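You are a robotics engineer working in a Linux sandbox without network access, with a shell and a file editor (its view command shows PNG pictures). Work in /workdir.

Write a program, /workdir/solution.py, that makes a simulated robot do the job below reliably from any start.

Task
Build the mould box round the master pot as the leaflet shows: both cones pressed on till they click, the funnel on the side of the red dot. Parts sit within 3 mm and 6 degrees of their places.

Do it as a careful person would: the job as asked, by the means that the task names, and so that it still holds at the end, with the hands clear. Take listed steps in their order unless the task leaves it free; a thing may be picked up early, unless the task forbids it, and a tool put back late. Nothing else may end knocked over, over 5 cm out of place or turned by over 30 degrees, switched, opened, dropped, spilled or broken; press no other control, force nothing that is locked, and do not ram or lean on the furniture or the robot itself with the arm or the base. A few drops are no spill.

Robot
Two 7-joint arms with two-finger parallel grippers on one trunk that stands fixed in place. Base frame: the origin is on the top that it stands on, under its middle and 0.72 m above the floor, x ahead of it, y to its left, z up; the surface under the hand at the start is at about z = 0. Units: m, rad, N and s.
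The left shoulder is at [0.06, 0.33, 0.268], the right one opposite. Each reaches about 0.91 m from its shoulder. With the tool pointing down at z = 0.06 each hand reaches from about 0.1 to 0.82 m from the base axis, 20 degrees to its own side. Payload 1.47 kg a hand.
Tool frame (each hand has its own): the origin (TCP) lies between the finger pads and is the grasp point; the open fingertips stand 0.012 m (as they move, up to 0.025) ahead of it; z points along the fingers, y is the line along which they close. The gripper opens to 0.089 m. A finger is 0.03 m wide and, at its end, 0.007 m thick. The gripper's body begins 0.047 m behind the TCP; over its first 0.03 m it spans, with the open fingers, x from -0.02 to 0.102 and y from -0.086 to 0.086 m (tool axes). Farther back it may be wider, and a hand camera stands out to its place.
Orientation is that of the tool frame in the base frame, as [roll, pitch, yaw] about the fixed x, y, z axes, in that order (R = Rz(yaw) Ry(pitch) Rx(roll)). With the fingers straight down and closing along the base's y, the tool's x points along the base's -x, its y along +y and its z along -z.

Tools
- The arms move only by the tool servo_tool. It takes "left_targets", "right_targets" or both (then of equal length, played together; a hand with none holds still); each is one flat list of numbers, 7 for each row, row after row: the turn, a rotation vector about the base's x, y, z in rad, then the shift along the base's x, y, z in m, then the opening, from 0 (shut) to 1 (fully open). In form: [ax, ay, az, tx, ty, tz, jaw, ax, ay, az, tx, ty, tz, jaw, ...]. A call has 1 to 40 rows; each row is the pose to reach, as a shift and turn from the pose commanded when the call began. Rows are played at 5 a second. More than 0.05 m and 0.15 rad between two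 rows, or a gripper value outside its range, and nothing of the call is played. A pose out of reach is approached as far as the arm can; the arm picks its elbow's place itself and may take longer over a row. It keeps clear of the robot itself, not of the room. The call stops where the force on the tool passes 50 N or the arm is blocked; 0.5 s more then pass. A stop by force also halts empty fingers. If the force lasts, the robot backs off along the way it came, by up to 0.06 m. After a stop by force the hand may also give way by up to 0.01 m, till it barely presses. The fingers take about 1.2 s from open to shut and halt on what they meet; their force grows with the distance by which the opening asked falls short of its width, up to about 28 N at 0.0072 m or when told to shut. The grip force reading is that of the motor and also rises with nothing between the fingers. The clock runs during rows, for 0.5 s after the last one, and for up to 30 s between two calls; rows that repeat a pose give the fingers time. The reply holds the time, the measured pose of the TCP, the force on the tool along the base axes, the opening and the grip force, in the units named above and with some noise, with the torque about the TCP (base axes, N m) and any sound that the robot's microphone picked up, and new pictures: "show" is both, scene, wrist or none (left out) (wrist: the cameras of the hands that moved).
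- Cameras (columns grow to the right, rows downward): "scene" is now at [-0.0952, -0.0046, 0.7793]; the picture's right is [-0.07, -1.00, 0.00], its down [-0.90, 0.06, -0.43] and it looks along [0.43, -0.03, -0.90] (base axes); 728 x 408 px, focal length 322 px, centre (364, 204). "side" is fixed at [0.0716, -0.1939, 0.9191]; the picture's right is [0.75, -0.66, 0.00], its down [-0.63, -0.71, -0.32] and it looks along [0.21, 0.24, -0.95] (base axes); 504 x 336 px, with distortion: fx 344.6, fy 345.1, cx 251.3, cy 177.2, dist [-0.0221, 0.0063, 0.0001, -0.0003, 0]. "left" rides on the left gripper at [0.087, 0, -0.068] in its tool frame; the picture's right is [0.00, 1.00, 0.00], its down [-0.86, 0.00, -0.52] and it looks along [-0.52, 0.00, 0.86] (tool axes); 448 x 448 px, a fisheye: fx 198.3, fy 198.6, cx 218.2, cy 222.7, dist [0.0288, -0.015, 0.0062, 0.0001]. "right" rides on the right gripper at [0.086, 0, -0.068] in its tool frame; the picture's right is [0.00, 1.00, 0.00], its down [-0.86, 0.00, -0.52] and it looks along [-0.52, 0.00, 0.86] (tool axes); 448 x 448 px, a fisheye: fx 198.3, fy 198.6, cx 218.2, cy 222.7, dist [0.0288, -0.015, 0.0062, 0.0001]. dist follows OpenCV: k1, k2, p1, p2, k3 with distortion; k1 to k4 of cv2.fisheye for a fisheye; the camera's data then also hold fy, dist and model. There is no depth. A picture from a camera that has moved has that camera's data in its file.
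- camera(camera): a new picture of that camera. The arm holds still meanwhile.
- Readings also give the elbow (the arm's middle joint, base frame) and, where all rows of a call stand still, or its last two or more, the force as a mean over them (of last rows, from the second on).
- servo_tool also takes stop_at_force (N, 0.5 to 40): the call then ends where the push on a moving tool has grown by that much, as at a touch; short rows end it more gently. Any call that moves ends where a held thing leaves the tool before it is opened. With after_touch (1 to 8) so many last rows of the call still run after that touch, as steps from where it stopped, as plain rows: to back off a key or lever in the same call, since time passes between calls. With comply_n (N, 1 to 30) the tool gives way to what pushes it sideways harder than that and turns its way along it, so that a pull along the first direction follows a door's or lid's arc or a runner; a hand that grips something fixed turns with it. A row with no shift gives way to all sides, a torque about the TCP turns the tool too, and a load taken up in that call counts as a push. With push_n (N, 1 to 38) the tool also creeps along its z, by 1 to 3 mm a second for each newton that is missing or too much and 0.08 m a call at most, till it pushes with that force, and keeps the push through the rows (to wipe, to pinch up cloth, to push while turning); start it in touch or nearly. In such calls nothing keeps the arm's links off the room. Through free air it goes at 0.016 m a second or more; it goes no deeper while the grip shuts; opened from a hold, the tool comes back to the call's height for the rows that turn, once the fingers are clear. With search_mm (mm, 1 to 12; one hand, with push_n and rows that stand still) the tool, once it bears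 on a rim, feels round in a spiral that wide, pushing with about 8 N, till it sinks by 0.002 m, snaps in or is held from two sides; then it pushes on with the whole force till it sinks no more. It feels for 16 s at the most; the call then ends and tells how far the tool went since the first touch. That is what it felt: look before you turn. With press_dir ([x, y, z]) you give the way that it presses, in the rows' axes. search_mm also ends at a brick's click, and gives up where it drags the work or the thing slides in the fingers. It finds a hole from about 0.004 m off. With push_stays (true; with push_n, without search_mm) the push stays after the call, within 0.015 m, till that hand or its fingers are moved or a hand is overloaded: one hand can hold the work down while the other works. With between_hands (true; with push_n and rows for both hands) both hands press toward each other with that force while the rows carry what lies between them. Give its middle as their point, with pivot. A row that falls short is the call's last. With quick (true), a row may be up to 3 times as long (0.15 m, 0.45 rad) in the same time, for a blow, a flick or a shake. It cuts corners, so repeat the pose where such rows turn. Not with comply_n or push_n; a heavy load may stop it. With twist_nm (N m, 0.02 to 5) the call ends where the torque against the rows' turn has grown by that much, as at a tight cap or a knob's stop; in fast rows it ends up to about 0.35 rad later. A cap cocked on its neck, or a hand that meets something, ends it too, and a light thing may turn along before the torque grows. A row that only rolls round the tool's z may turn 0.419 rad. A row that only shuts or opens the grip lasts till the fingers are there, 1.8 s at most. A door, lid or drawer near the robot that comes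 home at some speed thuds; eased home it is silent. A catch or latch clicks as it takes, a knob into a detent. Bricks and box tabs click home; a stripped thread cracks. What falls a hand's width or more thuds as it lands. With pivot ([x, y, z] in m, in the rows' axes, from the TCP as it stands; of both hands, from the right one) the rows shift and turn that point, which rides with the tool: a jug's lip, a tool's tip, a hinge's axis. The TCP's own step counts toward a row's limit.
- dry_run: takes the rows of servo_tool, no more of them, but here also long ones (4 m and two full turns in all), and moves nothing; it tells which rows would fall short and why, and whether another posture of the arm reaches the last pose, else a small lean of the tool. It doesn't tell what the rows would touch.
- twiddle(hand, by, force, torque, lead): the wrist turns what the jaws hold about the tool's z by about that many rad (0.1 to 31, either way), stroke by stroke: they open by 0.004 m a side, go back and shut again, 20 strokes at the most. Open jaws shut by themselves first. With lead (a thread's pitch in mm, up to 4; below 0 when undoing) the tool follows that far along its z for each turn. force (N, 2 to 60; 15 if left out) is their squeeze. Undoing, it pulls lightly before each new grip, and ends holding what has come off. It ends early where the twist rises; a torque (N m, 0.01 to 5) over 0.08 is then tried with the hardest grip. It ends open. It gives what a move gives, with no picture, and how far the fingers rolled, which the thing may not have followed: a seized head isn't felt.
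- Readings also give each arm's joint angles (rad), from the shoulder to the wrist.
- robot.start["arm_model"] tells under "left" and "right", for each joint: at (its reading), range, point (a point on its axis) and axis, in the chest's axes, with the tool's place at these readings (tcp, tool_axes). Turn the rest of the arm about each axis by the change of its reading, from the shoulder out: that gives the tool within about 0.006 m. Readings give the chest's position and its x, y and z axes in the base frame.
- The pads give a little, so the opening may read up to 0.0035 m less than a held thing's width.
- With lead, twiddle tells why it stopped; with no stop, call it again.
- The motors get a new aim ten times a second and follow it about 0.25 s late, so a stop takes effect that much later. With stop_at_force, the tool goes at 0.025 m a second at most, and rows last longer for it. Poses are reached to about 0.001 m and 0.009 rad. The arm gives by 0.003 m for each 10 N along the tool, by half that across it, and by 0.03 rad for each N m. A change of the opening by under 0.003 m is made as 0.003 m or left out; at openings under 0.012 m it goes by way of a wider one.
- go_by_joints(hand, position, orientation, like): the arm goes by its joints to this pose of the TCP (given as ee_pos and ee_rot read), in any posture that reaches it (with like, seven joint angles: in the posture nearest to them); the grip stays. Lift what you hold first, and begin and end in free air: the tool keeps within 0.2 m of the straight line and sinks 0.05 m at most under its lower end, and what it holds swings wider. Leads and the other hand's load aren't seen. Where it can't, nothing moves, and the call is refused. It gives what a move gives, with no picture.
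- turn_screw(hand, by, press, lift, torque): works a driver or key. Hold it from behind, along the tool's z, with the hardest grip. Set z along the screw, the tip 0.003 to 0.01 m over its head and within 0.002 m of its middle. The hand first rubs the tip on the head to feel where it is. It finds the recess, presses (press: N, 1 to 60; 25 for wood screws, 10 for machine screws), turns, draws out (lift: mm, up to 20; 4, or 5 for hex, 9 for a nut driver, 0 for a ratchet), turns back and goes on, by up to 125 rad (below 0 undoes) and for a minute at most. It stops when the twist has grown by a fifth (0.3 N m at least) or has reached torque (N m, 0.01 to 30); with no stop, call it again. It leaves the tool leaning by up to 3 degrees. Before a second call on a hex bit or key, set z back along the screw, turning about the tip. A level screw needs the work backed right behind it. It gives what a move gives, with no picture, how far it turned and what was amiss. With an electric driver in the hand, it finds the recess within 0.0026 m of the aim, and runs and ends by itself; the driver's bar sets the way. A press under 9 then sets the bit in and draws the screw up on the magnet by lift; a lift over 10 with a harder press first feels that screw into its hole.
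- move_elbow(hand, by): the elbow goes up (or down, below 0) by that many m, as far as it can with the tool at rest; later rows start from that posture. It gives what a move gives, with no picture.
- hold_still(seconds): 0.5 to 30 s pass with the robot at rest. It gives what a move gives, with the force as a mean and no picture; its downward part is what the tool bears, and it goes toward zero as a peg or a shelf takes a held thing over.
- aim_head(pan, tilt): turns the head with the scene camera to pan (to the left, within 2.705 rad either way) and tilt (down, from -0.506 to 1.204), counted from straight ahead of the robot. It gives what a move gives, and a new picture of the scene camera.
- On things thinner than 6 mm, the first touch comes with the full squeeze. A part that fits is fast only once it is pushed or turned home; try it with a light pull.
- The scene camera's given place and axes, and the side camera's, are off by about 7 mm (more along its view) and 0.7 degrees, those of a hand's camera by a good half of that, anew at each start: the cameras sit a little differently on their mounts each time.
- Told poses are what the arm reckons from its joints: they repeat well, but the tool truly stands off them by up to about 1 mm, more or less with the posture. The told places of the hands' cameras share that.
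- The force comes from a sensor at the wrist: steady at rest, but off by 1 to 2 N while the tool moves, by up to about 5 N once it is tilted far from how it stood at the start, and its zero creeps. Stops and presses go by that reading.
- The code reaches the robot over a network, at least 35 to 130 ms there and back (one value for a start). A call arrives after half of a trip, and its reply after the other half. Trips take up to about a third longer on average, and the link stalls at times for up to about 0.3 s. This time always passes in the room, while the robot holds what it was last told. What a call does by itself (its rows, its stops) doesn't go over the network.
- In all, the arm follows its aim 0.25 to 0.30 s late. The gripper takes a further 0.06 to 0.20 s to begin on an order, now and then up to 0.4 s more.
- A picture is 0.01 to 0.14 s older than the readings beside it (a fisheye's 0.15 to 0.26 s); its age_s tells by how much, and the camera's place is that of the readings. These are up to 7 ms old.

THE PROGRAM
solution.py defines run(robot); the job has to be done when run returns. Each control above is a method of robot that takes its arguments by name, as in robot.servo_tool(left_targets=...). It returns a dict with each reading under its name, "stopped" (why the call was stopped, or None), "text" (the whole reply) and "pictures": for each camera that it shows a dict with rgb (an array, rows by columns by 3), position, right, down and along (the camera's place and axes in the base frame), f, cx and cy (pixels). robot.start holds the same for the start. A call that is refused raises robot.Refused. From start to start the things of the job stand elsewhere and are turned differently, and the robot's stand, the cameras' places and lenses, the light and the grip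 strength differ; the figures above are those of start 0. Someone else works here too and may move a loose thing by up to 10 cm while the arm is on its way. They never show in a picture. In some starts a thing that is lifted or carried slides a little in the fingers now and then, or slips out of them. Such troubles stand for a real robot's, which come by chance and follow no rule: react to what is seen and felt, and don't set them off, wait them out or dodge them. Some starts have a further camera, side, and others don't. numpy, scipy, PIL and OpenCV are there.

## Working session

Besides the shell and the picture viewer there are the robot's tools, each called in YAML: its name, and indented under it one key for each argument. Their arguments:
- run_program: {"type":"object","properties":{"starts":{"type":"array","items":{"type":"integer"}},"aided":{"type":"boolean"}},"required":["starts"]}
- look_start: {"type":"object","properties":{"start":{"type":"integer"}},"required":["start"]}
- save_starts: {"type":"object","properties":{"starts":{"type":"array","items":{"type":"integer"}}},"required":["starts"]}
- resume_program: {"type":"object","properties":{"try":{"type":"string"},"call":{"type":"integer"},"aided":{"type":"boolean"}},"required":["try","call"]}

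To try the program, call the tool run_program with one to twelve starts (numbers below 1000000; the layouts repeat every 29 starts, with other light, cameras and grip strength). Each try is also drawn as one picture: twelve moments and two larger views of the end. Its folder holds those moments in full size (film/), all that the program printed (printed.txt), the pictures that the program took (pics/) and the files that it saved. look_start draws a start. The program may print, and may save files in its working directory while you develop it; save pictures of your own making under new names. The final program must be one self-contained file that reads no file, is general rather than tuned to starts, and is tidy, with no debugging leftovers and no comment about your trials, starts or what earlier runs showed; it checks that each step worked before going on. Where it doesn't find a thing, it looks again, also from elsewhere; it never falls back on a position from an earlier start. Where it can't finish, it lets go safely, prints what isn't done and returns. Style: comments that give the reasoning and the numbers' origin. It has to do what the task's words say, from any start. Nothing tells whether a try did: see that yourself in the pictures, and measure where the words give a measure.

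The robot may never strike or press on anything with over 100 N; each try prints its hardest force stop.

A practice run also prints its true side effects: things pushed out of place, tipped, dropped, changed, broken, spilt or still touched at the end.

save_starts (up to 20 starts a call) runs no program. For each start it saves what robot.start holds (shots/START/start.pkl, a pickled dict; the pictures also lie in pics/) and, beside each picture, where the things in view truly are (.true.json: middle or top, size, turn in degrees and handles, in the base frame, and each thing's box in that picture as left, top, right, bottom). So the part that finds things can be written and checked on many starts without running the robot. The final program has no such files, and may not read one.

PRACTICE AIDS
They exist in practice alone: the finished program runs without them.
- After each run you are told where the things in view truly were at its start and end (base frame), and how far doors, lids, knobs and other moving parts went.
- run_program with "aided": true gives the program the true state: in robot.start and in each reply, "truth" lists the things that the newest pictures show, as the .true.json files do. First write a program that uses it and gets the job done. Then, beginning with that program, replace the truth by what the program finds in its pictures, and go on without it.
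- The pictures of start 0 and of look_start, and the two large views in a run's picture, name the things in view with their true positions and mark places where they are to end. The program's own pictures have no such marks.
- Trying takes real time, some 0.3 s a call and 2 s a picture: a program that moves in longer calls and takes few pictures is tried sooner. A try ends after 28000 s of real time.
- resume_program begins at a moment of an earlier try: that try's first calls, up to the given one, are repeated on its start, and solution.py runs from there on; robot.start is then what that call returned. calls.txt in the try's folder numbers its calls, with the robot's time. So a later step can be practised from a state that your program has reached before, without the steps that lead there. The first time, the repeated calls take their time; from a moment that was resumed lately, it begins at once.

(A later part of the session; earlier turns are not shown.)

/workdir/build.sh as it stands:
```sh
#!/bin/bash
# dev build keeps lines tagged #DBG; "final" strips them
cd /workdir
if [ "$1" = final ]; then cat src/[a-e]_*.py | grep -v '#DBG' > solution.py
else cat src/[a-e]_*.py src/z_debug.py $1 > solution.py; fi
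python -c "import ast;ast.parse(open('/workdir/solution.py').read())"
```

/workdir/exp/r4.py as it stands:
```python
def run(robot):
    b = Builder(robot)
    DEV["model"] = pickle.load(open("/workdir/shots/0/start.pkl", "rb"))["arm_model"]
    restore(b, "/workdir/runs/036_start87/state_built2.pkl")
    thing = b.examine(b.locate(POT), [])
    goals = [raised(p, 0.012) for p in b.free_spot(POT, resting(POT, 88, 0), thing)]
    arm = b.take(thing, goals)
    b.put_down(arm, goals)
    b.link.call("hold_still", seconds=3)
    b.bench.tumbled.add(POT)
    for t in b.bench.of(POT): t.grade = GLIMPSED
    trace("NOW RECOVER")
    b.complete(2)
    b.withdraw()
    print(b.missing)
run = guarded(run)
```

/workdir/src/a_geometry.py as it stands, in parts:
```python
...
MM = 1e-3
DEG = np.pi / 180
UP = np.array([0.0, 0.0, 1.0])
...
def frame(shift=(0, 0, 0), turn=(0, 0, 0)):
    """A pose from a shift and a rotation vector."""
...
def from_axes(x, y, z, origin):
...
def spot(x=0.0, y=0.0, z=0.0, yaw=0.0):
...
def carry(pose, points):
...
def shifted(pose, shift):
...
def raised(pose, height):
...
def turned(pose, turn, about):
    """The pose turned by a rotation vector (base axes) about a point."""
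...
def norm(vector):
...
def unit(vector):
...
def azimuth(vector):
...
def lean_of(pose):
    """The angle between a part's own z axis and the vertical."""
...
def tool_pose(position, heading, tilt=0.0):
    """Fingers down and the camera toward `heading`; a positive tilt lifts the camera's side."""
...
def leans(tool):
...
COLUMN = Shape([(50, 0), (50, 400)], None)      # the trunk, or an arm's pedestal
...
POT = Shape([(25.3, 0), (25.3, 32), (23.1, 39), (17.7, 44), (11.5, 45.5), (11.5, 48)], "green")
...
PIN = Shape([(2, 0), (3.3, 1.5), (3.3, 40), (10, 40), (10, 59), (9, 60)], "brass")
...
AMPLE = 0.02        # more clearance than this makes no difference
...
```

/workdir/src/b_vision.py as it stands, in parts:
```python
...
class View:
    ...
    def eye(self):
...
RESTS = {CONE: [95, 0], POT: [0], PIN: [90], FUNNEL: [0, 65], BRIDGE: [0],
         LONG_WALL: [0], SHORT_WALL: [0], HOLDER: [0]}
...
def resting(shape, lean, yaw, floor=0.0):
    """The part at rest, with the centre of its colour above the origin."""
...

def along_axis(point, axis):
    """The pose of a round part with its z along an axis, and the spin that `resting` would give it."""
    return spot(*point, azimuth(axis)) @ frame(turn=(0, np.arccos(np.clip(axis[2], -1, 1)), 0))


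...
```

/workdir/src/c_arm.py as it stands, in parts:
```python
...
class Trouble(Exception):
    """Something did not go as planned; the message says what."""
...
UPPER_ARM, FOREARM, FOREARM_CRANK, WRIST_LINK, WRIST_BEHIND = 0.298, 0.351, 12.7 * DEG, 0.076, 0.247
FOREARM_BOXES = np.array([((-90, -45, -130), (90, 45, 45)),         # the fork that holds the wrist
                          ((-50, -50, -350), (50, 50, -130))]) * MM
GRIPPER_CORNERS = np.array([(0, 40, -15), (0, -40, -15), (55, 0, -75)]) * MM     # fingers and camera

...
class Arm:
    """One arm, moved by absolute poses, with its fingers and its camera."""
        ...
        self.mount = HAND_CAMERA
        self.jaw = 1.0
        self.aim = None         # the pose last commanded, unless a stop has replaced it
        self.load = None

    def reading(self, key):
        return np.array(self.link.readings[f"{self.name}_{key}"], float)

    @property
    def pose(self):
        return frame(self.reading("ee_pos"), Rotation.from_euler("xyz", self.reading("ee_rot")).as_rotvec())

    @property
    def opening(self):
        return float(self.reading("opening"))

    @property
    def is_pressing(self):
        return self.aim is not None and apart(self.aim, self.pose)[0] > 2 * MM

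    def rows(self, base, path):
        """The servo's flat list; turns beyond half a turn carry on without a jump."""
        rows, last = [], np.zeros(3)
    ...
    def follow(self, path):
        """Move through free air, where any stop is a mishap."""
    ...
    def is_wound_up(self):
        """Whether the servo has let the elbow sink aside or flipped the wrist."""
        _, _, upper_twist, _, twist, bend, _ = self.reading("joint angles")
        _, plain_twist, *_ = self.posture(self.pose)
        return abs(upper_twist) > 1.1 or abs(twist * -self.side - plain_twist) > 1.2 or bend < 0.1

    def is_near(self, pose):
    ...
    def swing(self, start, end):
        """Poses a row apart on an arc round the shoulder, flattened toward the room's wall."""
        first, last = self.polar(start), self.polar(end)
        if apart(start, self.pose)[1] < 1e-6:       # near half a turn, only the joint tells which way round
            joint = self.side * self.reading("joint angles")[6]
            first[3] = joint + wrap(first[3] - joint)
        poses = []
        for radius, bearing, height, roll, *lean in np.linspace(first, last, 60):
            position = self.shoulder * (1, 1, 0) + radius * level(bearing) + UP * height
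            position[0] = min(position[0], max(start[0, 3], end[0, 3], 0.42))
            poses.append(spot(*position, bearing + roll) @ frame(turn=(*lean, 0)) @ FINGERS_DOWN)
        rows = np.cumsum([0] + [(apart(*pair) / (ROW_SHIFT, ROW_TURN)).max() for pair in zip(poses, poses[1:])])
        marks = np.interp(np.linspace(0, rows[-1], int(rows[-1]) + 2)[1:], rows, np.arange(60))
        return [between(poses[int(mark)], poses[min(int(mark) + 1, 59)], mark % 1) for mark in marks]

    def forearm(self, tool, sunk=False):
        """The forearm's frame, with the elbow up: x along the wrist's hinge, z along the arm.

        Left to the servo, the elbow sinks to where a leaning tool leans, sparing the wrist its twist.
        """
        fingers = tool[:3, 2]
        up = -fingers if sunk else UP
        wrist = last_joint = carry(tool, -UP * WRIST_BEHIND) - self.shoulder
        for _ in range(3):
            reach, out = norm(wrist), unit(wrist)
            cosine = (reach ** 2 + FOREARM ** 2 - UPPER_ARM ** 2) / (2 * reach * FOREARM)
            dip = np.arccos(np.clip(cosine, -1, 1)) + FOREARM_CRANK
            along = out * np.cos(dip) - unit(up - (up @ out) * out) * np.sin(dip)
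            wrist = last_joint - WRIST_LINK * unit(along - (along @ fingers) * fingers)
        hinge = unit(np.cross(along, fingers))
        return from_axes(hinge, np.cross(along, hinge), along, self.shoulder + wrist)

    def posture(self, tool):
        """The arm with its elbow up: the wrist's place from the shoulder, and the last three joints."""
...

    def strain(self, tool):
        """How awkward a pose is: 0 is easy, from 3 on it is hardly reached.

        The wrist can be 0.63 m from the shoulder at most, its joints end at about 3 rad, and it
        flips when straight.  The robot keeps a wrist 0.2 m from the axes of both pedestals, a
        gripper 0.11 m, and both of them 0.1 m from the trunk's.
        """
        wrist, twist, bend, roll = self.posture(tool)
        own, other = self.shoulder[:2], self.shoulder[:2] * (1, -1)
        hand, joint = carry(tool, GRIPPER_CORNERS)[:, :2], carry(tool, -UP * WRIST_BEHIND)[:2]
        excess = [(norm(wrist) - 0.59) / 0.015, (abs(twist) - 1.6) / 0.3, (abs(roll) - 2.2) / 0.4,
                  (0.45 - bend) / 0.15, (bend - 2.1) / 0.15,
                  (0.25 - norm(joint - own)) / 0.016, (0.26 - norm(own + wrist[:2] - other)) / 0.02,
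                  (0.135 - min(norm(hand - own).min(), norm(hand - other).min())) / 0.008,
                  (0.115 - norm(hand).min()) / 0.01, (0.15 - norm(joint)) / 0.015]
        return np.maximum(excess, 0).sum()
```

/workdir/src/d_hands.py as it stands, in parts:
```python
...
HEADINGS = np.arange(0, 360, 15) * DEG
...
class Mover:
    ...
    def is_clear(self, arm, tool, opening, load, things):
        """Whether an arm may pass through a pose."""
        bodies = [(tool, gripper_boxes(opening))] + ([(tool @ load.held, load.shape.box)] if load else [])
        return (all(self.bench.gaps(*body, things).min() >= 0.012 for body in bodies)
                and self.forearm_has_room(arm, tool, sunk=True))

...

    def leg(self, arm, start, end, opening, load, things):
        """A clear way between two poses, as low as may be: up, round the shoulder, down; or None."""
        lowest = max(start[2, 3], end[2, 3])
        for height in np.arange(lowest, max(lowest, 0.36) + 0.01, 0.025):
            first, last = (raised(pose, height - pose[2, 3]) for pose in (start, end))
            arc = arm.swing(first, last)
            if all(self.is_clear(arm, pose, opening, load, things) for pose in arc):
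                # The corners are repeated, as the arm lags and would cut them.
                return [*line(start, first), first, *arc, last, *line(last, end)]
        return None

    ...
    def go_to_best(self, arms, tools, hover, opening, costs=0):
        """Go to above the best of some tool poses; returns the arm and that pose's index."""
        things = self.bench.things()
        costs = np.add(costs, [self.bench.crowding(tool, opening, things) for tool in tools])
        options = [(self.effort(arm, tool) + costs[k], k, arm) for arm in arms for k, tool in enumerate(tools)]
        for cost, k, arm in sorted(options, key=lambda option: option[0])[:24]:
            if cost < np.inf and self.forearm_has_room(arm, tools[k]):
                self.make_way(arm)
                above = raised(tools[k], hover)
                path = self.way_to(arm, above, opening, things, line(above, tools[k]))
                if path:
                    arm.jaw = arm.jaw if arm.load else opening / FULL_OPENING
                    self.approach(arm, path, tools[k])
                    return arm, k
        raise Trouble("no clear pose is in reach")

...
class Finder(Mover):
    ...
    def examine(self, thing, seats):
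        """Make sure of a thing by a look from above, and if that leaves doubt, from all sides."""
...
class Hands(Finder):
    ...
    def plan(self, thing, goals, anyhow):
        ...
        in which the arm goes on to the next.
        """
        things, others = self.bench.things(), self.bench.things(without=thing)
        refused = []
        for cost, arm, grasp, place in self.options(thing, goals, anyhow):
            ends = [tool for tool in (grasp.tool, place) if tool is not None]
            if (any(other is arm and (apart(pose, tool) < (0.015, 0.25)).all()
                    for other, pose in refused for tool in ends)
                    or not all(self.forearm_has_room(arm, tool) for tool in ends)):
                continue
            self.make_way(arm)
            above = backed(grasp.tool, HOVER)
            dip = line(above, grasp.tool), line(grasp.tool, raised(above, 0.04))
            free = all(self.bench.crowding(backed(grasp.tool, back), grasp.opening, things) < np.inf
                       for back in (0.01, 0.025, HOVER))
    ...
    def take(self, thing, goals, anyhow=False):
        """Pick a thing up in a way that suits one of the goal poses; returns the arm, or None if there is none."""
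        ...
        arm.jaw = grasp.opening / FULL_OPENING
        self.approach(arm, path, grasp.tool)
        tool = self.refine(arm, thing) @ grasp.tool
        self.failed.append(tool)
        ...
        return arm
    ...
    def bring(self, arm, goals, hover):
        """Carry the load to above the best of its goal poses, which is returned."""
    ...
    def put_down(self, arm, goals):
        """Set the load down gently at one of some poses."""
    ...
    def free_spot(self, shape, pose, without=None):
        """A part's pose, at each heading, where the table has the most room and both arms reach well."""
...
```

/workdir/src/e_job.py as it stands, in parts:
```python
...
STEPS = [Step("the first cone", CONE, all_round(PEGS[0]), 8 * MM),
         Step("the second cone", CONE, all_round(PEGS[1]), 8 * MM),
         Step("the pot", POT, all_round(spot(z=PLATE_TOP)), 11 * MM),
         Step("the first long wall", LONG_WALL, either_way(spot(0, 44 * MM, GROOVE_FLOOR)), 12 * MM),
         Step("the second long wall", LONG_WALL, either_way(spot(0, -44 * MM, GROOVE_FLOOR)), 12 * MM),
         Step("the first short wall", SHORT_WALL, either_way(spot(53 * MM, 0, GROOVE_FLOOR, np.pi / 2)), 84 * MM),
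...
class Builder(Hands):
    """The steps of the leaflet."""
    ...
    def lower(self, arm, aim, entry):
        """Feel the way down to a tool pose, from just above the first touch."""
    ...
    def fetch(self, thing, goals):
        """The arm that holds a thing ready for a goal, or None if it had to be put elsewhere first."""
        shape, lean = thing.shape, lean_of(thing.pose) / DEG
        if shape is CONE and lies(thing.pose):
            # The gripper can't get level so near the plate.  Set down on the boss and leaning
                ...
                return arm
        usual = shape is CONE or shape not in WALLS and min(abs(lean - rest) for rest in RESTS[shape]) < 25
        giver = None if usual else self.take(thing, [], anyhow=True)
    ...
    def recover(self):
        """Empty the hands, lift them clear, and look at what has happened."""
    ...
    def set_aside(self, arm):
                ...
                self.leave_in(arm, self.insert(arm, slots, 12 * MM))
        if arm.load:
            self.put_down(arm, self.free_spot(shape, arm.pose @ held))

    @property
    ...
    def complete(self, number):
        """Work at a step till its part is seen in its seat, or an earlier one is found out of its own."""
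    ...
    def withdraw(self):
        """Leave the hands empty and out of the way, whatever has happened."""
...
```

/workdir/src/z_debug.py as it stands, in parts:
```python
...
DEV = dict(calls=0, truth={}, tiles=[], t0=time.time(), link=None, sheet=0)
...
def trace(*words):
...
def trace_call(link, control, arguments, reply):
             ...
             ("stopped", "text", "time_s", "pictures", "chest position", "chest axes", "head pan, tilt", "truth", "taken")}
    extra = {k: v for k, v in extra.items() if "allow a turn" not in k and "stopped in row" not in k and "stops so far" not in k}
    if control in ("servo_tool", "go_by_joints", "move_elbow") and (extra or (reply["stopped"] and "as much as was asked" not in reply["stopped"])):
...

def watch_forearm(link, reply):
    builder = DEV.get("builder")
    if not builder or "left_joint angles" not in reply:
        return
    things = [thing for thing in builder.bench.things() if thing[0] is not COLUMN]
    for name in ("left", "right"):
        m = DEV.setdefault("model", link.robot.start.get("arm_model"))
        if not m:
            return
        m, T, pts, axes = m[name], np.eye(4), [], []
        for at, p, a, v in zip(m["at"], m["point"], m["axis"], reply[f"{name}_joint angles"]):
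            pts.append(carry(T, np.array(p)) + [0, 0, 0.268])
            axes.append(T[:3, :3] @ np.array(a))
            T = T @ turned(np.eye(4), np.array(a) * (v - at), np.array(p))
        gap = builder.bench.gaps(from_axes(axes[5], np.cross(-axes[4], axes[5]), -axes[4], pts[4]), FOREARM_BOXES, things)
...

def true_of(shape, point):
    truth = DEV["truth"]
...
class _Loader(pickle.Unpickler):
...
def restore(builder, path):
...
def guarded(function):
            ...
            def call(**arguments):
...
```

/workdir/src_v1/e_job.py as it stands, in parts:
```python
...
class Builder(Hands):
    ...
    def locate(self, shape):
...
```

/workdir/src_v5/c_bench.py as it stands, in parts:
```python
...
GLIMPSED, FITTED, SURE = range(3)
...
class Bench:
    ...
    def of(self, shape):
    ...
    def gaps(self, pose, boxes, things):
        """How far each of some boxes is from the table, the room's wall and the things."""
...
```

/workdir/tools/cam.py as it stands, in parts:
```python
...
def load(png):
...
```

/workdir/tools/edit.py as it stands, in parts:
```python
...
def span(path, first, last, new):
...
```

View /workdir/runs/040_start87/film.png

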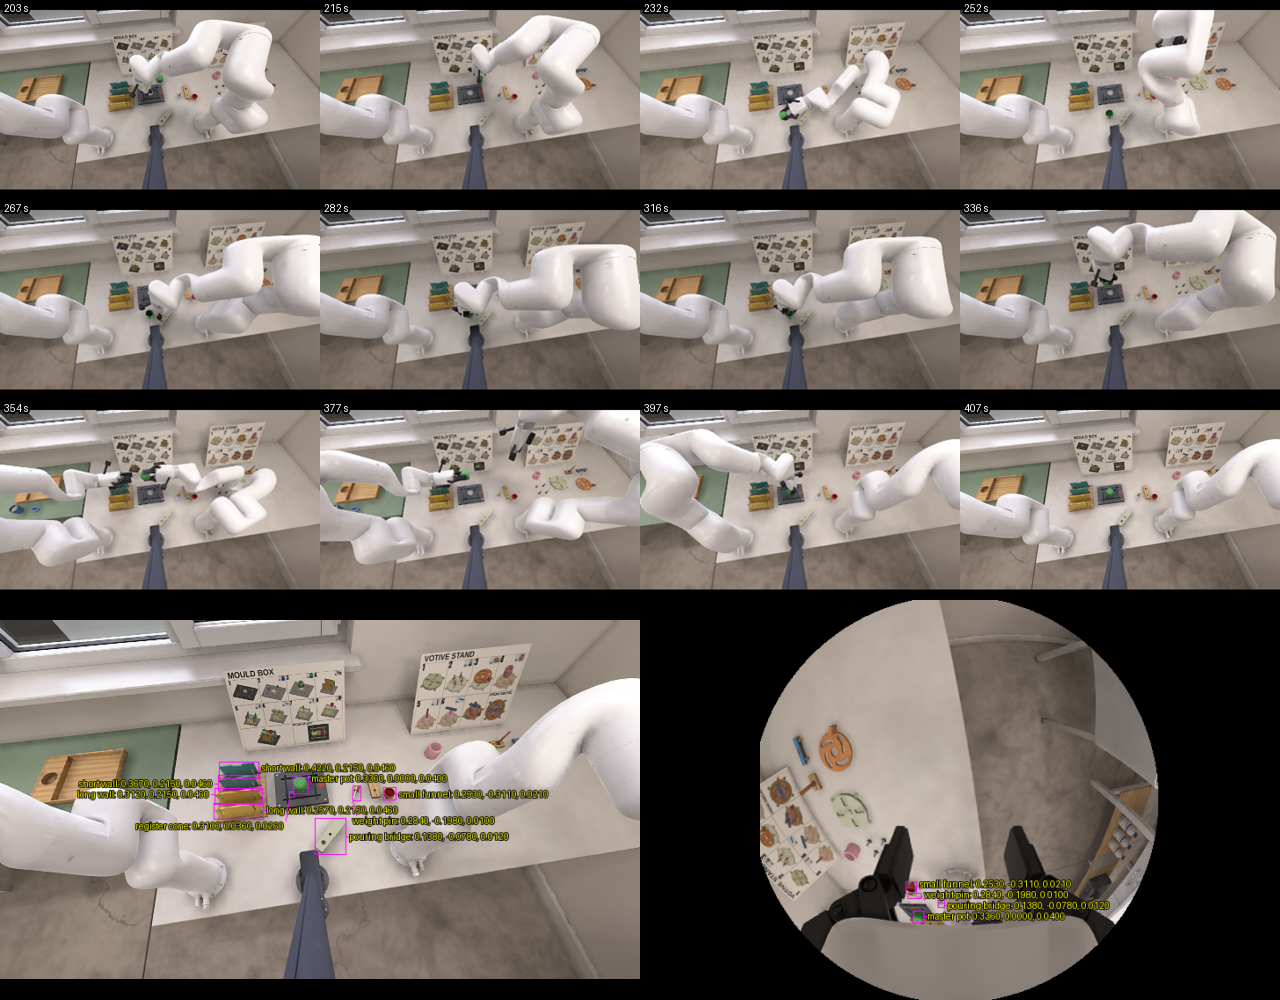

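```bash
cd /workdir && cat > /tmp/e.py <<'EOF'
from tools.edit import *
span('c_arm.py', '    def forearm(self, tool, sunk=False):', '    def strain(self, tool):', '''    def posture(self, tool, sunk=False):
        """The arm with its elbow up: the wrist's place from the shoulder, and the last three joints.

        Left to the servo, the elbow is `sunk` to where the tool leans, which spares the wrist its twist.
        """
        fingers = tool[:3, 2]
        up = -fingers if sunk else UP
        wrist = last_joint = carry(tool, -UP * WRIST_BEHIND) - self.shoulder
        for _ in range(3):
            reach, out = norm(wrist), unit(wrist)
            cosine = (reach ** 2 + FOREARM ** 2 - UPPER_ARM ** 2) / (2 * reach * FOREARM)
            dip = np.arccos(np.clip(cosine, -1, 1)) + FOREARM_CRANK
            forearm = out * np.cos(dip) - unit(up - (up @ out) * out) * np.sin(dip)
            wrist = last_joint - WRIST_LINK * unit(forearm - (forearm @ fingers) * fingers)
        hinge, elbow = unit(np.cross(forearm, fingers)), unit(np.cross(up, out))
        twist = np.arctan2(np.cross(elbow, hinge) @ forearm, elbow @ hinge)
        return wrist, twist, np.arccos(np.clip(forearm @ fingers, -1, 1)), azimuth(forearm @ tool[:3, :3])

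''')
sub('c_arm.py', '''FOREARM_BOXES = np.array([((-90, -45, -130), (90, 45, 45)),         # the fork that holds the wrist
                          ((-50, -50, -350), (50, 50, -130))]) * MM
''', '''# The forearm from the wrist back, with y along the wrist's hinge: first its fork, then its tube.
FOREARM_BOXES = np.array([((-45, -90, -130), (45, 90, 45)), ((-50, -50, -350), (50, 50, -130))]) * MM
''')
sub('c_arm.py', '''    @property
    def is_pressing(self):''', '''    @property
    def wrist_joints(self):
        """Twist, bend and roll, counted as `posture` counts them; the right arm mirrors the left."""
        return self.reading("joint angles")[4:] * (-self.side, 1, self.side)

    @property
    def is_pressing(self):''')
sub('c_arm.py', '''        _, _, upper_twist, _, twist, bend, _ = self.reading("joint angles")
        _, plain_twist, *_ = self.posture(self.pose)
        return abs(upper_twist) > 1.1 or abs(twist * -self.side - plain_twist) > 1.2 or bend < 0.1
''', '''        upper_twist, (twist, bend, _) = self.reading("joint angles")[2], self.wrist_joints
        return abs(upper_twist) > 1.1 or abs(twist - self.posture(self.pose)[1]) > 1.2 or bend < 0.1
''')
sub('c_arm.py', '''            joint = self.side * self.reading("joint angles")[6]
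''', '''            joint = self.wrist_joints[2]
''')
span('d_hands.py', '''                and self.forearm_has_room(arm, tool, sunk=True))''', '    def leg(self', '''                and self.forearm_has_room(tool, arm.posture(tool, sunk=True)))

    def forearm_has_room(self, tool, posture):
        """Behind a leaning tool, the forearm comes down among the things of the table."""
        if not leans(tool):
            return True
        *_, bend, roll = posture
        forearm = tool @ spot(z=-WRIST_BEHIND, yaw=roll) @ frame((-WRIST_LINK, 0, 0), (0, bend, 0))
        things = [thing for thing in self.bench.things() if thing[0] is not COLUMN]
        return self.bench.gaps(forearm, FOREARM_BOXES, things).min() >= 0.012

    def approach(self, arm, path, tool):
        """Follow a path to above a pose; tells whether the forearm lets the arm go on down to it."""
        arm.follow(path)
        # With the wrist bent backward, a higher elbow would only bring the wrist lower.
        if not self.forearm_has_room(tool, arm.wrist_joints) and arm.wrist_joints[1] > 0:
            trace("ELBOW", arm.reading("elbow"), arm.reading("joint angles"))  #DBG
            self.link.call("move_elbow", hand=arm.name, by=UPPER_ARM)
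            trace("   now", arm.reading("elbow"), arm.reading("joint angles"))  #DBG
        if not self.forearm_has_room(tool, arm.wrist_joints): trace("ELBOW no room", arm.reading("joint angles"))  #DBG
        return self.forearm_has_room(tool, arm.wrist_joints)

''')
sub('d_hands.py', "self.forearm_has_room(arm, tools[k]):", "self.forearm_has_room(tools[k], arm.posture(tools[k])):")
sub('d_hands.py', '''                    self.approach(arm, path, tools[k])
                    return arm, k''', '''                    if self.approach(arm, path, tools[k]):
                        return arm, k''')
sub('d_hands.py', "all(self.forearm_has_room(arm, tool) for tool in ends)", "all(self.forearm_has_room(tool, arm.posture(tool)) for tool in ends)")
sub('d_hands.py', '''        self.approach(arm, path, grasp.tool)
''', '''        if not self.approach(arm, path, grasp.tool):
            self.failed.append(grasp.tool)
            raise Trouble("the forearm has no room")
''')
span('z_debug.py', 'def watch_forearm(', 'def true_of(', '''def watch_forearm(link, reply):
    builder = DEV.get("builder")
    if not builder or "left_joint angles" not in reply:
        return
    things = [thing for thing in builder.bench.things() if thing[0] is not COLUMN]
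    for arm in builder.arms:
        _, bend, roll = arm.wrist_joints
        forearm = arm.pose @ spot(z=-WRIST_BEHIND, yaw=roll) @ frame((-WRIST_LINK, 0, 0), (0, bend, 0))
        gap = builder.bench.gaps(forearm, FOREARM_BOXES, things)
        if gap.min() < AMPLE:
            trace("   FOREARM", arm.name, np.round(gap * 1000), np.round(forearm[:3, 3] * 1000), arm.reading("joint angles"))


''')
sub('z_debug.py', '''"stops so far" not in k}''', '''" so far" not in k}''')
EOF
python3 /tmp/e.py; ./build.sh exp/r4.py; cat > /tmp/b.py <<'EOF'
from tools.ld import *
import pickle
s=pickle.load(open(sorted(glob.glob('/workdir/shots/*/start.pkl'))[0],'rb'))
def fk(name,q):
    m=s['arm_model'][name]
    T=np.eye(4); pts=[];axes=[]
    for at,p,a,v in zip(m['at'],m['point'],m['axis'],q):
        pts.append(carry(T,np.array(p))+[0,0,0.268]); axes.append(T[:3,:3]@np.array(a))
        T=T@turned(np.eye(4),np.array(a)*(v-at),np.array(p))
    return np.array(pts),np.array(axes),raised(T@from_axes(*np.array(m['tool_axes']),m['tcp']),0.268)
for name,q in (('left',[0.199, 1.267, 1.147, 1.873, -0.197, 0.545, -1.527]),('left',[ 0.775,0.611,0.435,1.85,1.005,0.874,-2.176]),('right',[ 3.023,-1.063,-2.604,2.693,-1.281,-0.845,-0.365]),('right',[ 0.223,-0.325,1.107,2.58,0.424,0.756,1.138]),('right',[ 0.651,-0.703,-0.449,2.283,-0.281,1.515,0.312])):
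    P,A,tool=fk(name,q)
    class L: readings={name+'_joint angles':q}
    arm=Arm(L,name); tw,bend,roll=arm.wrist_joints
    f=tool @ spot(z=-WRIST_BEHIND, yaw=roll) @ frame((-WRIST_LINK, 0, 0), (0, bend, 0))
    print(name,P[4].round(3),f[:3,3].round(3),A[4].round(2),f[:3,2].round(2),A[5].round(2),f[:3,1].round(2), np.round(arm.wrist_joints,2), np.round(arm.posture(tool)[1:],2), np.round(arm.posture(tool,True)[1:],2))
EOF
python3 /tmp/b.py
```

```text
left [ 0.284 -0.09   0.189] [ 0.284 -0.09   0.189] [0.34 0.82 0.46] [-0.34 -0.82 -0.46] [ 0.51  0.25 -0.82] [-0.51 -0.25  0.82] [ 0.2   0.55 -1.53] [-1.25  1.03 -2.36] [ 0.    0.54 -1.66]
left [ 0.267 -0.111  0.282] [ 0.267 -0.111  0.282] [-0.11  0.68  0.73] [ 0.11 -0.68 -0.73] [ 0.08  0.73 -0.67] [-0.08 -0.73  0.67] [-1.    0.87 -2.18] [-1.21  1.05 -2.26] [ 0.    0.57 -1.56]
right [ 0.204 -0.208  0.074] [ 0.204 -0.208  0.074] [-0.58  0.29 -0.76] [-0.58  0.29 -0.76] [-0.81 -0.1   0.57] [ 0.81  0.1  -0.57] [-1.28 -0.84  0.36] [2.01 1.24 2.77] [ 3.14  0.28 -1.4 ]
right [ 0.111 -0.043  0.353] [ 0.111 -0.043  0.353] [ 0.38  0.57 -0.73] [ 0.38  0.57 -0.73] [-0.84  0.55 -0.  ] [ 0.84 -0.55  0.  ] [ 0.42  0.76 -1.14] [-0.01  0.7  -1.46] [ 0.    0.7  -1.46]
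right [ 0.288 -0.354  0.577] [ 0.288 -0.354  0.577] [ 0.95  0.31 -0.06] [ 0.95  0.31 -0.06] [-0.31  0.95  0.  ] [ 0.31 -0.95 -0.  ] [-0.28  1.52 -0.31] [0.   1.46 0.01] [-0.    1.46  0.  ]
```

resume_program:
  try: "036_start87"
  call: 145
  aided: true

```text
start 87: the program ran to its end; ended at 232 s after 16 calls; force stops 0; side effects: mb master is still touched; picture: runs/041_start87/film.png
truly, at the start (base frame, m): master pot middle [0.454, -0.089, 0.024], turned 87.0 degrees; long wall middle [0.257, 0.215, 0.046], turned -90.0 degrees; short wall middle [0.367, 0.215, 0.046], turned -90.0 degrees; long wall middle [0.312, 0.215, 0.046], turned -90.0 degrees; short wall middle [0.422, 0.215, 0.046], turned -90.0 degrees; pouring bridge middle [0.138, -0.078, 0.012], turned 133.0 degrees; weight pin middle [0.281, -0.202, 0.01], turned 63.0 degrees; small funnel middle [0.253, -0.311, 0.021], turned -108.0 degrees; register cone middle [0.308, -0.133, 0.007], turned 166.0 degrees; register cone middle [0.39, -0.147, 0.007], turned 33.0 degrees; mould box leaflet middle [0.635, -0.001, 0.128], turned -91.0 degrees
truly, at the end (base frame, m): master pot middle [0.16, 0.061, 0.058], turned 15.0 degrees; long wall middle [0.257, 0.215, 0.046], turned -90.0 degrees; short wall middle [0.367, 0.215, 0.046], turned -90.0 degrees; long wall middle [0.312, 0.215, 0.046], turned -90.0 degrees; short wall middle [0.422, 0.215, 0.046], turned -90.0 degrees; pouring bridge middle [0.138, -0.078, 0.012], turned 133.0 degrees; weight pin middle [0.281, -0.202, 0.01], turned 63.0 degrees; small funnel middle [0.253, -0.311, 0.021], turned -108.0 degrees; register cone middle [0.31, 0.036, 0.026], turned -50.0 degrees
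                 ~~~~~~~~~~~~~~~^^^^^^^^^^^^^^^^^^^^^^^^^^^^^^^^^^^^^^^^^^^^^^^^^^^^^^^^^^^^^
  File "solution.py", line 1478, in go_to_best
    raise Trouble("no clear pose is in reach")
<run_path>.Trouble: no clear pose is in reach
```

```bash
cd /workdir && grep -v "dry:" runs/041_start87/log.txt | cut -c1-220 | head -70
```

```text
[145 203s]    432 picks
[147 203s] plan right cost 8.1 pick [451 -88  37] h170 t-15 open 67 place [164  48  42] h104 t73 refused 0
[150 214s]    fit found: x [ 0.4 -0.6 -0.  -0.   0.  -0. ] swell -0.1 merit 0.76 n 106
[157 223s] gripped 51.2 of 51; off [ 0.3 -0.4  0.5] F [-0.2  0.1  0.1]
[158 224s]    route vias 1 rows 31 top 0.102
[160 231s] ELBOW no room [ 2.463 -1.436 -2.285  2.859 -0.695 -0.323 -1.164]
[160 231s]    route vias 2 rows 55 top 0.061
[161 231s] CRASH Traceback (most recent call last):
  File "solution.py", line 2405, in run
    function(Timed(robot))
    ~~~~~~~~^^^^^^^^^^^^^^
  File "solution.py", line 2424, in run
    b.put_down(arm, goals)
    ~~~~~~~~~~^^^^^^^^^^^^
  File "solution.py", line 1751, in put_down
    goal = self.bring(arm, goals, 0.02)
  File "solution.py", line 1738, in bring
    return goals[self.go_to_best([arm], tools, hover, min(arm.opening + SPARE, FULL_OPENING))[1]]
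                 ~~~~~~~~~~~~~~~^^^^^^^^^^^^^^^^^^^^^^^^^^^^^^^^^^^^^^^^^^^^^^^^^^^^^^^^^^^^^
  File "solution.py", line 1478, in go_to_best
    raise Trouble("no clear pose is in reach")
<run_path>.Trouble: no clear pose is in reach

[161 231s] SPENT {'dry_run': 7, 'n_dry_run': 4, 'servo_tool': 25, 'n_servo_tool': 11, 'camera': 1, 'n_camera': 1} cpu 8 real 41
```

```bash
cd /workdir && cat > /tmp/e.py <<'EOF'
from tools.edit import *
sub('e_job.py', '''        if arm.load:
            self.put_down(arm, self.free_spot(shape, arm.pose @ held))
''', '''        if arm.load:        # with the tilt of the tool that comes nearest to a way in which it rests
            poses = [tool_pose((0, 0, 0), 0, tilt * DEG) @ held for tilt in sorted(range(-30, 61, 5), key=abs)]
            self.put_down(arm, self.free_spot(shape, min(poses, key=lambda pose: round(off_rest(shape, pose)))))
''')
sub('e_job.py', '''        shape, lean = thing.shape, lean_of(thing.pose) / DEG
''', '''        shape = thing.shape
''')
sub('e_job.py', "min(abs(lean - rest) for rest in RESTS[shape]) < 25", "off_rest(shape, thing.pose) < 25")
sub('b_vision.py', '''def along_axis(point, axis):''', '''def off_rest(shape, pose):
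    """By how many degrees a pose's lean differs from that of the nearest usual rest."""
    return min(abs(lean_of(pose) / DEG - rest) for rest in RESTS[shape])


def along_axis(point, axis):''')
EOF
python3 /tmp/e.py; cat > exp/r4.py <<'EOF'
def run(robot):
    b = Builder(robot)
    restore(b, "/workdir/runs/036_start87/state_built2.pkl")
    # a pin stood up, then put away again
    thing = b.examine(b.locate(PIN), [])
    goals = [b.bench.plate @ s for s in STEPS[8].seats]
    arm = b.take(thing, goals)
    b.bring(arm, goals, 0.05)
    trace("NOW SET ASIDE")
    b.recover()
    thing = b.examine(b.locate(POT), [])
    goals = [shifted(resting(POT, 80, h), (0.40, -0.16, 0.004)) for h in HEADINGS]
    arm = b.take(thing, goals)
    b.put_down(arm, goals)
    b.link.call("hold_still", seconds=3)
    b.bench.tumbled.add(POT)
    for t in b.bench.of(POT): t.grade = GLIMPSED
    trace("NOW RECOVER")
    b.complete(2)
    b.withdraw()
    print(b.missing)
run = guarded(run)
EOF
./build.sh exp/r4.py
```

```text
(no output)
```

resume_program:
  try: "036_start87"
  call: 145
  aided: true

```text
start 87: the program ran to its end; ended at 419 s after 122 calls; force stops 0; side effects: none; picture: runs/042_start87/film.png
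truly, at the start (base frame, m): master pot middle [0.454, -0.089, 0.024], turned 87.0 degrees; long wall middle [0.257, 0.215, 0.046], turned -90.0 degrees; short wall middle [0.367, 0.215, 0.046], turned -90.0 degrees; long wall middle [0.312, 0.215, 0.046], turned -90.0 degrees; short wall middle [0.422, 0.215, 0.046], turned -90.0 degrees; pouring bridge middle [0.138, -0.078, 0.012], turned 133.0 degrees; weight pin middle [0.281, -0.202, 0.01], turned 63.0 degrees; small funnel middle [0.253, -0.311, 0.021], turned -108.0 degrees; register cone middle [0.308, -0.133, 0.007], turned 166.0 degrees; register cone middle [0.39, -0.147, 0.007], turned 33.0 degrees; mould box leaflet middle [0.635, -0.001, 0.128], turned -91.0 degrees
truly, at the end (base frame, m): master pot middle [0.337, 0.0, 0.04], turned -60.0 degrees; long wall middle [0.257, 0.215, 0.046], turned -90.0 degrees; short wall middle [0.367, 0.215, 0.046], turned -90.0 degrees; long wall middle [0.312, 0.215, 0.046], turned -90.0 degrees; short wall middle [0.422, 0.215, 0.046], turned -90.0 degrees; pouring bridge middle [0.138, -0.078, 0.012], turned 133.0 degrees; weight pin middle [0.177, 0.048, 0.01], turned -135.0 degrees; small funnel middle [0.253, -0.311, 0.021], turned -108.0 degrees; register cone middle [0.364, -0.036, 0.026], turned -66.0 degrees; register cone middle [0.31, 0.036, 0.026], turned -50.0 degrees
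[3, 4, 5, 6, 7, 8, 9]
finished, real 311s
```

```bash
cd /workdir && grep -v "dry:" runs/042_start87/log.txt | cut -c1-200 | head -70
```

```text
[149 208s]    fit sure: x [-0.1 -0.1 -0.  -0.  -0.   6.3] swell -0.7 merit 0.78 n 41
[149 208s] map POT[454 -89] l0 y5 g2 e[0 0 0] | FUNNEL[ 253 -314] l0 y12 g1 e[ 0 -3  0] | BRIDGE[137 -79] l0 y133 g1 e[-1 -1  0] | PIN[ 281 -202] l90 y-27 g2 e[0 0 0] | HOLDER[ 312 -270] l0 y-180 g1 ;
[149 208s]    32 picks
[151 208s] plan right cost 4.7 pick [ 308 -216   29] h-27 t-13 open 36 place [350 -13 125] h135 t77 refused 0
[154 216s]    fit found: x [-0.2 -0.6 -0.   0.   0.   1.6] swell -0.7 merit 0.88 n 43
[161 225s] gripped 20.0 of 20; off [ 0.2 -0.3 -0.3] F [-0.2  0.1  0.3]
[162 227s]    route vias 1 rows 44 top 0.175
[165 237s] NOW SET ASIDE
[166 239s]    route vias 0 rows 21 top 0.215
[169 247s] put down True [ 0.7  0.2 -0.1]
[174 252s] map FUNNEL[ 252 -312] l0 y4 g1 e[-1 -1  0] | HOLDER[ 312 -271] l0 y-180 g1 | BRIDGE[139 -80] l0 y133 g1 e[ 1 -2  0] | PIN[178  48] l90 y138 g1 e[1 0 0] ; all: BFHPP
[174 252s]    432 picks
[176 252s] plan right cost 4.3 pick [451 -88  37] h170 t-15 open 67 place [ 409 -168   39] h132 t65 refused 0
[179 260s]    fit found: x [-0.  -0.5 -0.  -0.   0.  -0. ] swell 0.1 merit 0.71 n 106
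[186 269s] gripped 50.8 of 51; off [-0.   0.4  0.1] F [ 0.2  0.4 -0.3]
[187 270s]    route vias 0 rows 18 top 0.077
[190 278s] put down False [-0.5  0.6 -1.5]
[195 282s] map POT[ 425 -188] l0 y-139 g0 | BRIDGE[136 -78] l0 y133 g1 e[-2  0  0] ; all: BFHPP
[196 286s] NOW RECOVER
[196 286s] ===== the pot
[200 291s] map POT[ 431 -193] l0 y101 g0 | HOLDER[ 312 -270] l0 y-180 g1 ; all: BFHPP
[212 305s]    tumbled: [0.29 0.55] [ 429 -190   48] h-153 t1
[212 305s]    fit tumbled: x [   0.1    0.    -9.    73.1  -16.1 -127.6] swell 0.1 merit 0.55 n 344
[212 305s] map POT[ 429 -191] l178 y93 g2 e[ 0 -1  0] ; all: BFHPP
[212 305s]    548 picks
[212 305s] no plan: refused 0
[212 305s]    2596 picks
[213 305s] plan right cost 1.1 pick [ 429 -191   37] h-72 t0 open 67 place None refused 0
[216 323s]    fit found: x [-0.5 -0.2  0.   0.  -0.   0.5] swell 0.1 merit 0.73 n 98
[223 333s] gripped 50.8 of 51; off [-0.4 -0.1  0. ] F [ 0.2  0.1 -0.1]
[224 334s]    route vias 1 rows 63 top 0.240
[229 352s] meeting [330   0 240] x[-0.97 -0.26  0.  ] z[-0.26  0.97 -0.  ] [325  25 244] x[-0.55  0.19 -0.81] z[ 0.1  -0.95 -0.3 ]
[234 360s]    fit handed: x [  0.5   0.7   1.1 -26.2 -12.4 -42.8] swell 0.2 merit 0.62 n 195
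[241 372s] gripped 50.8 of 51; off [ 0.1  0.1 -0.2] F [-0.2 -1.1  0.1]
[247 389s] park right [ 0.654 -0.7   -0.452  2.278 -0.279  1.517  0.311]
[248 392s]    route vias 0 rows 31 top 0.245
[252 400s]    fit held: x [  0.9  -0.3   0.1  -4.6  23.6 -10.2   0. ] swell -0.1 merit 0.73 n 97
[252 400s]    fit plate: x [-0.8 -0.   0.3 -1.9 -2.4 -1.8] swell 0.0 merit 0.86 n 169
[255 403s]    fit held: x [  1.1  -0.1   0.1  -4.8  19.2 -10.7   0. ] swell -0.0 merit 0.73 n 97
[255 403s]    fit plate: x [-0.5  0.2  0.3 -1.1 -3.1 -0.3] swell 0.0 merit 0.85 n 174
[259 407s] DEPTH POT 3 N [ 0.5 -0.   0.8]
[264 412s]    fit seated: x [-0.1  1.   0.2 -0.2 -0.1 -0. ] swell 0.3 merit 0.91 n 98
[264 412s]    foot [-0.9 -0.3  0.2 -0.9 -0.3  0.2] 1
[264 412s] CHECKPOINT built3 real 304s
[266 416s] park left [ 0.038 -0.613 -0.03   2.295 -0.014  1.457  0.019]
[267 419s] SPENT {'dry_run': 24, 'n_dry_run': 18, 'servo_tool': 234, 'n_servo_tool': 85, 'camera': 14, 'n_camera': 15, 'hold_still': 3, 'n_hold_still': 1, 'go_by_joints': 12, 'n_go_by_joints': 3} cpu 
```

```bash
cd /workdir && ./build.sh final && wc solution.py && awk 'length>120{print FILENAME": "FNR": "length": "$0}' solution.py; grep -nE "trace|checkpoint|DBG|DEV|NAMES|show\(|pickle|open\(" solution.py; python3 -m pyflakes solution.py 2>&1 | head; python3 - <<'EOF'
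import ast,re,collections
src=open('/workdir/solution.py').read()
t=ast.parse(src)
names=collections.Counter(re.findall(r'[A-Za-z_]\w*',src))
for n in ast.walk(t):
    if isinstance(n,(ast.FunctionDef,ast.ClassDef)) and names[n.name]<2: print('unused',n.name)
    if isinstance(n,ast.FunctionDef):
        body=[x for x in ast.walk(n) if isinstance(x,ast.Name)]
        st={x.id for x in body if isinstance(x.ctx,ast.Store)}|{a.arg for a in n.args.args}; ld={x.id for x in body if isinstance(x.ctx,ast.Load)}
        if st-ld-{'_','self'}: print(n.name,st-ld-{'_','self'})
for n in t.body:
    if isinstance(n,ast.Assign):
        for x in ast.walk(n.targets[0]):
            if isinstance(x,ast.Name) and names[x.id]<2: print('unused',x.id)
EOF
```

```text
  2214  14352 113510 solution.py
solution.py: 2098: 122:         if not is_home() and any(later > number and shape is not step.shape for later, (shape, _) in bench.built.items()):
python3.13: No module named pyflakes
plan {'cost'}
put_down {'touched'}
unused FINGER_WIDTH
```

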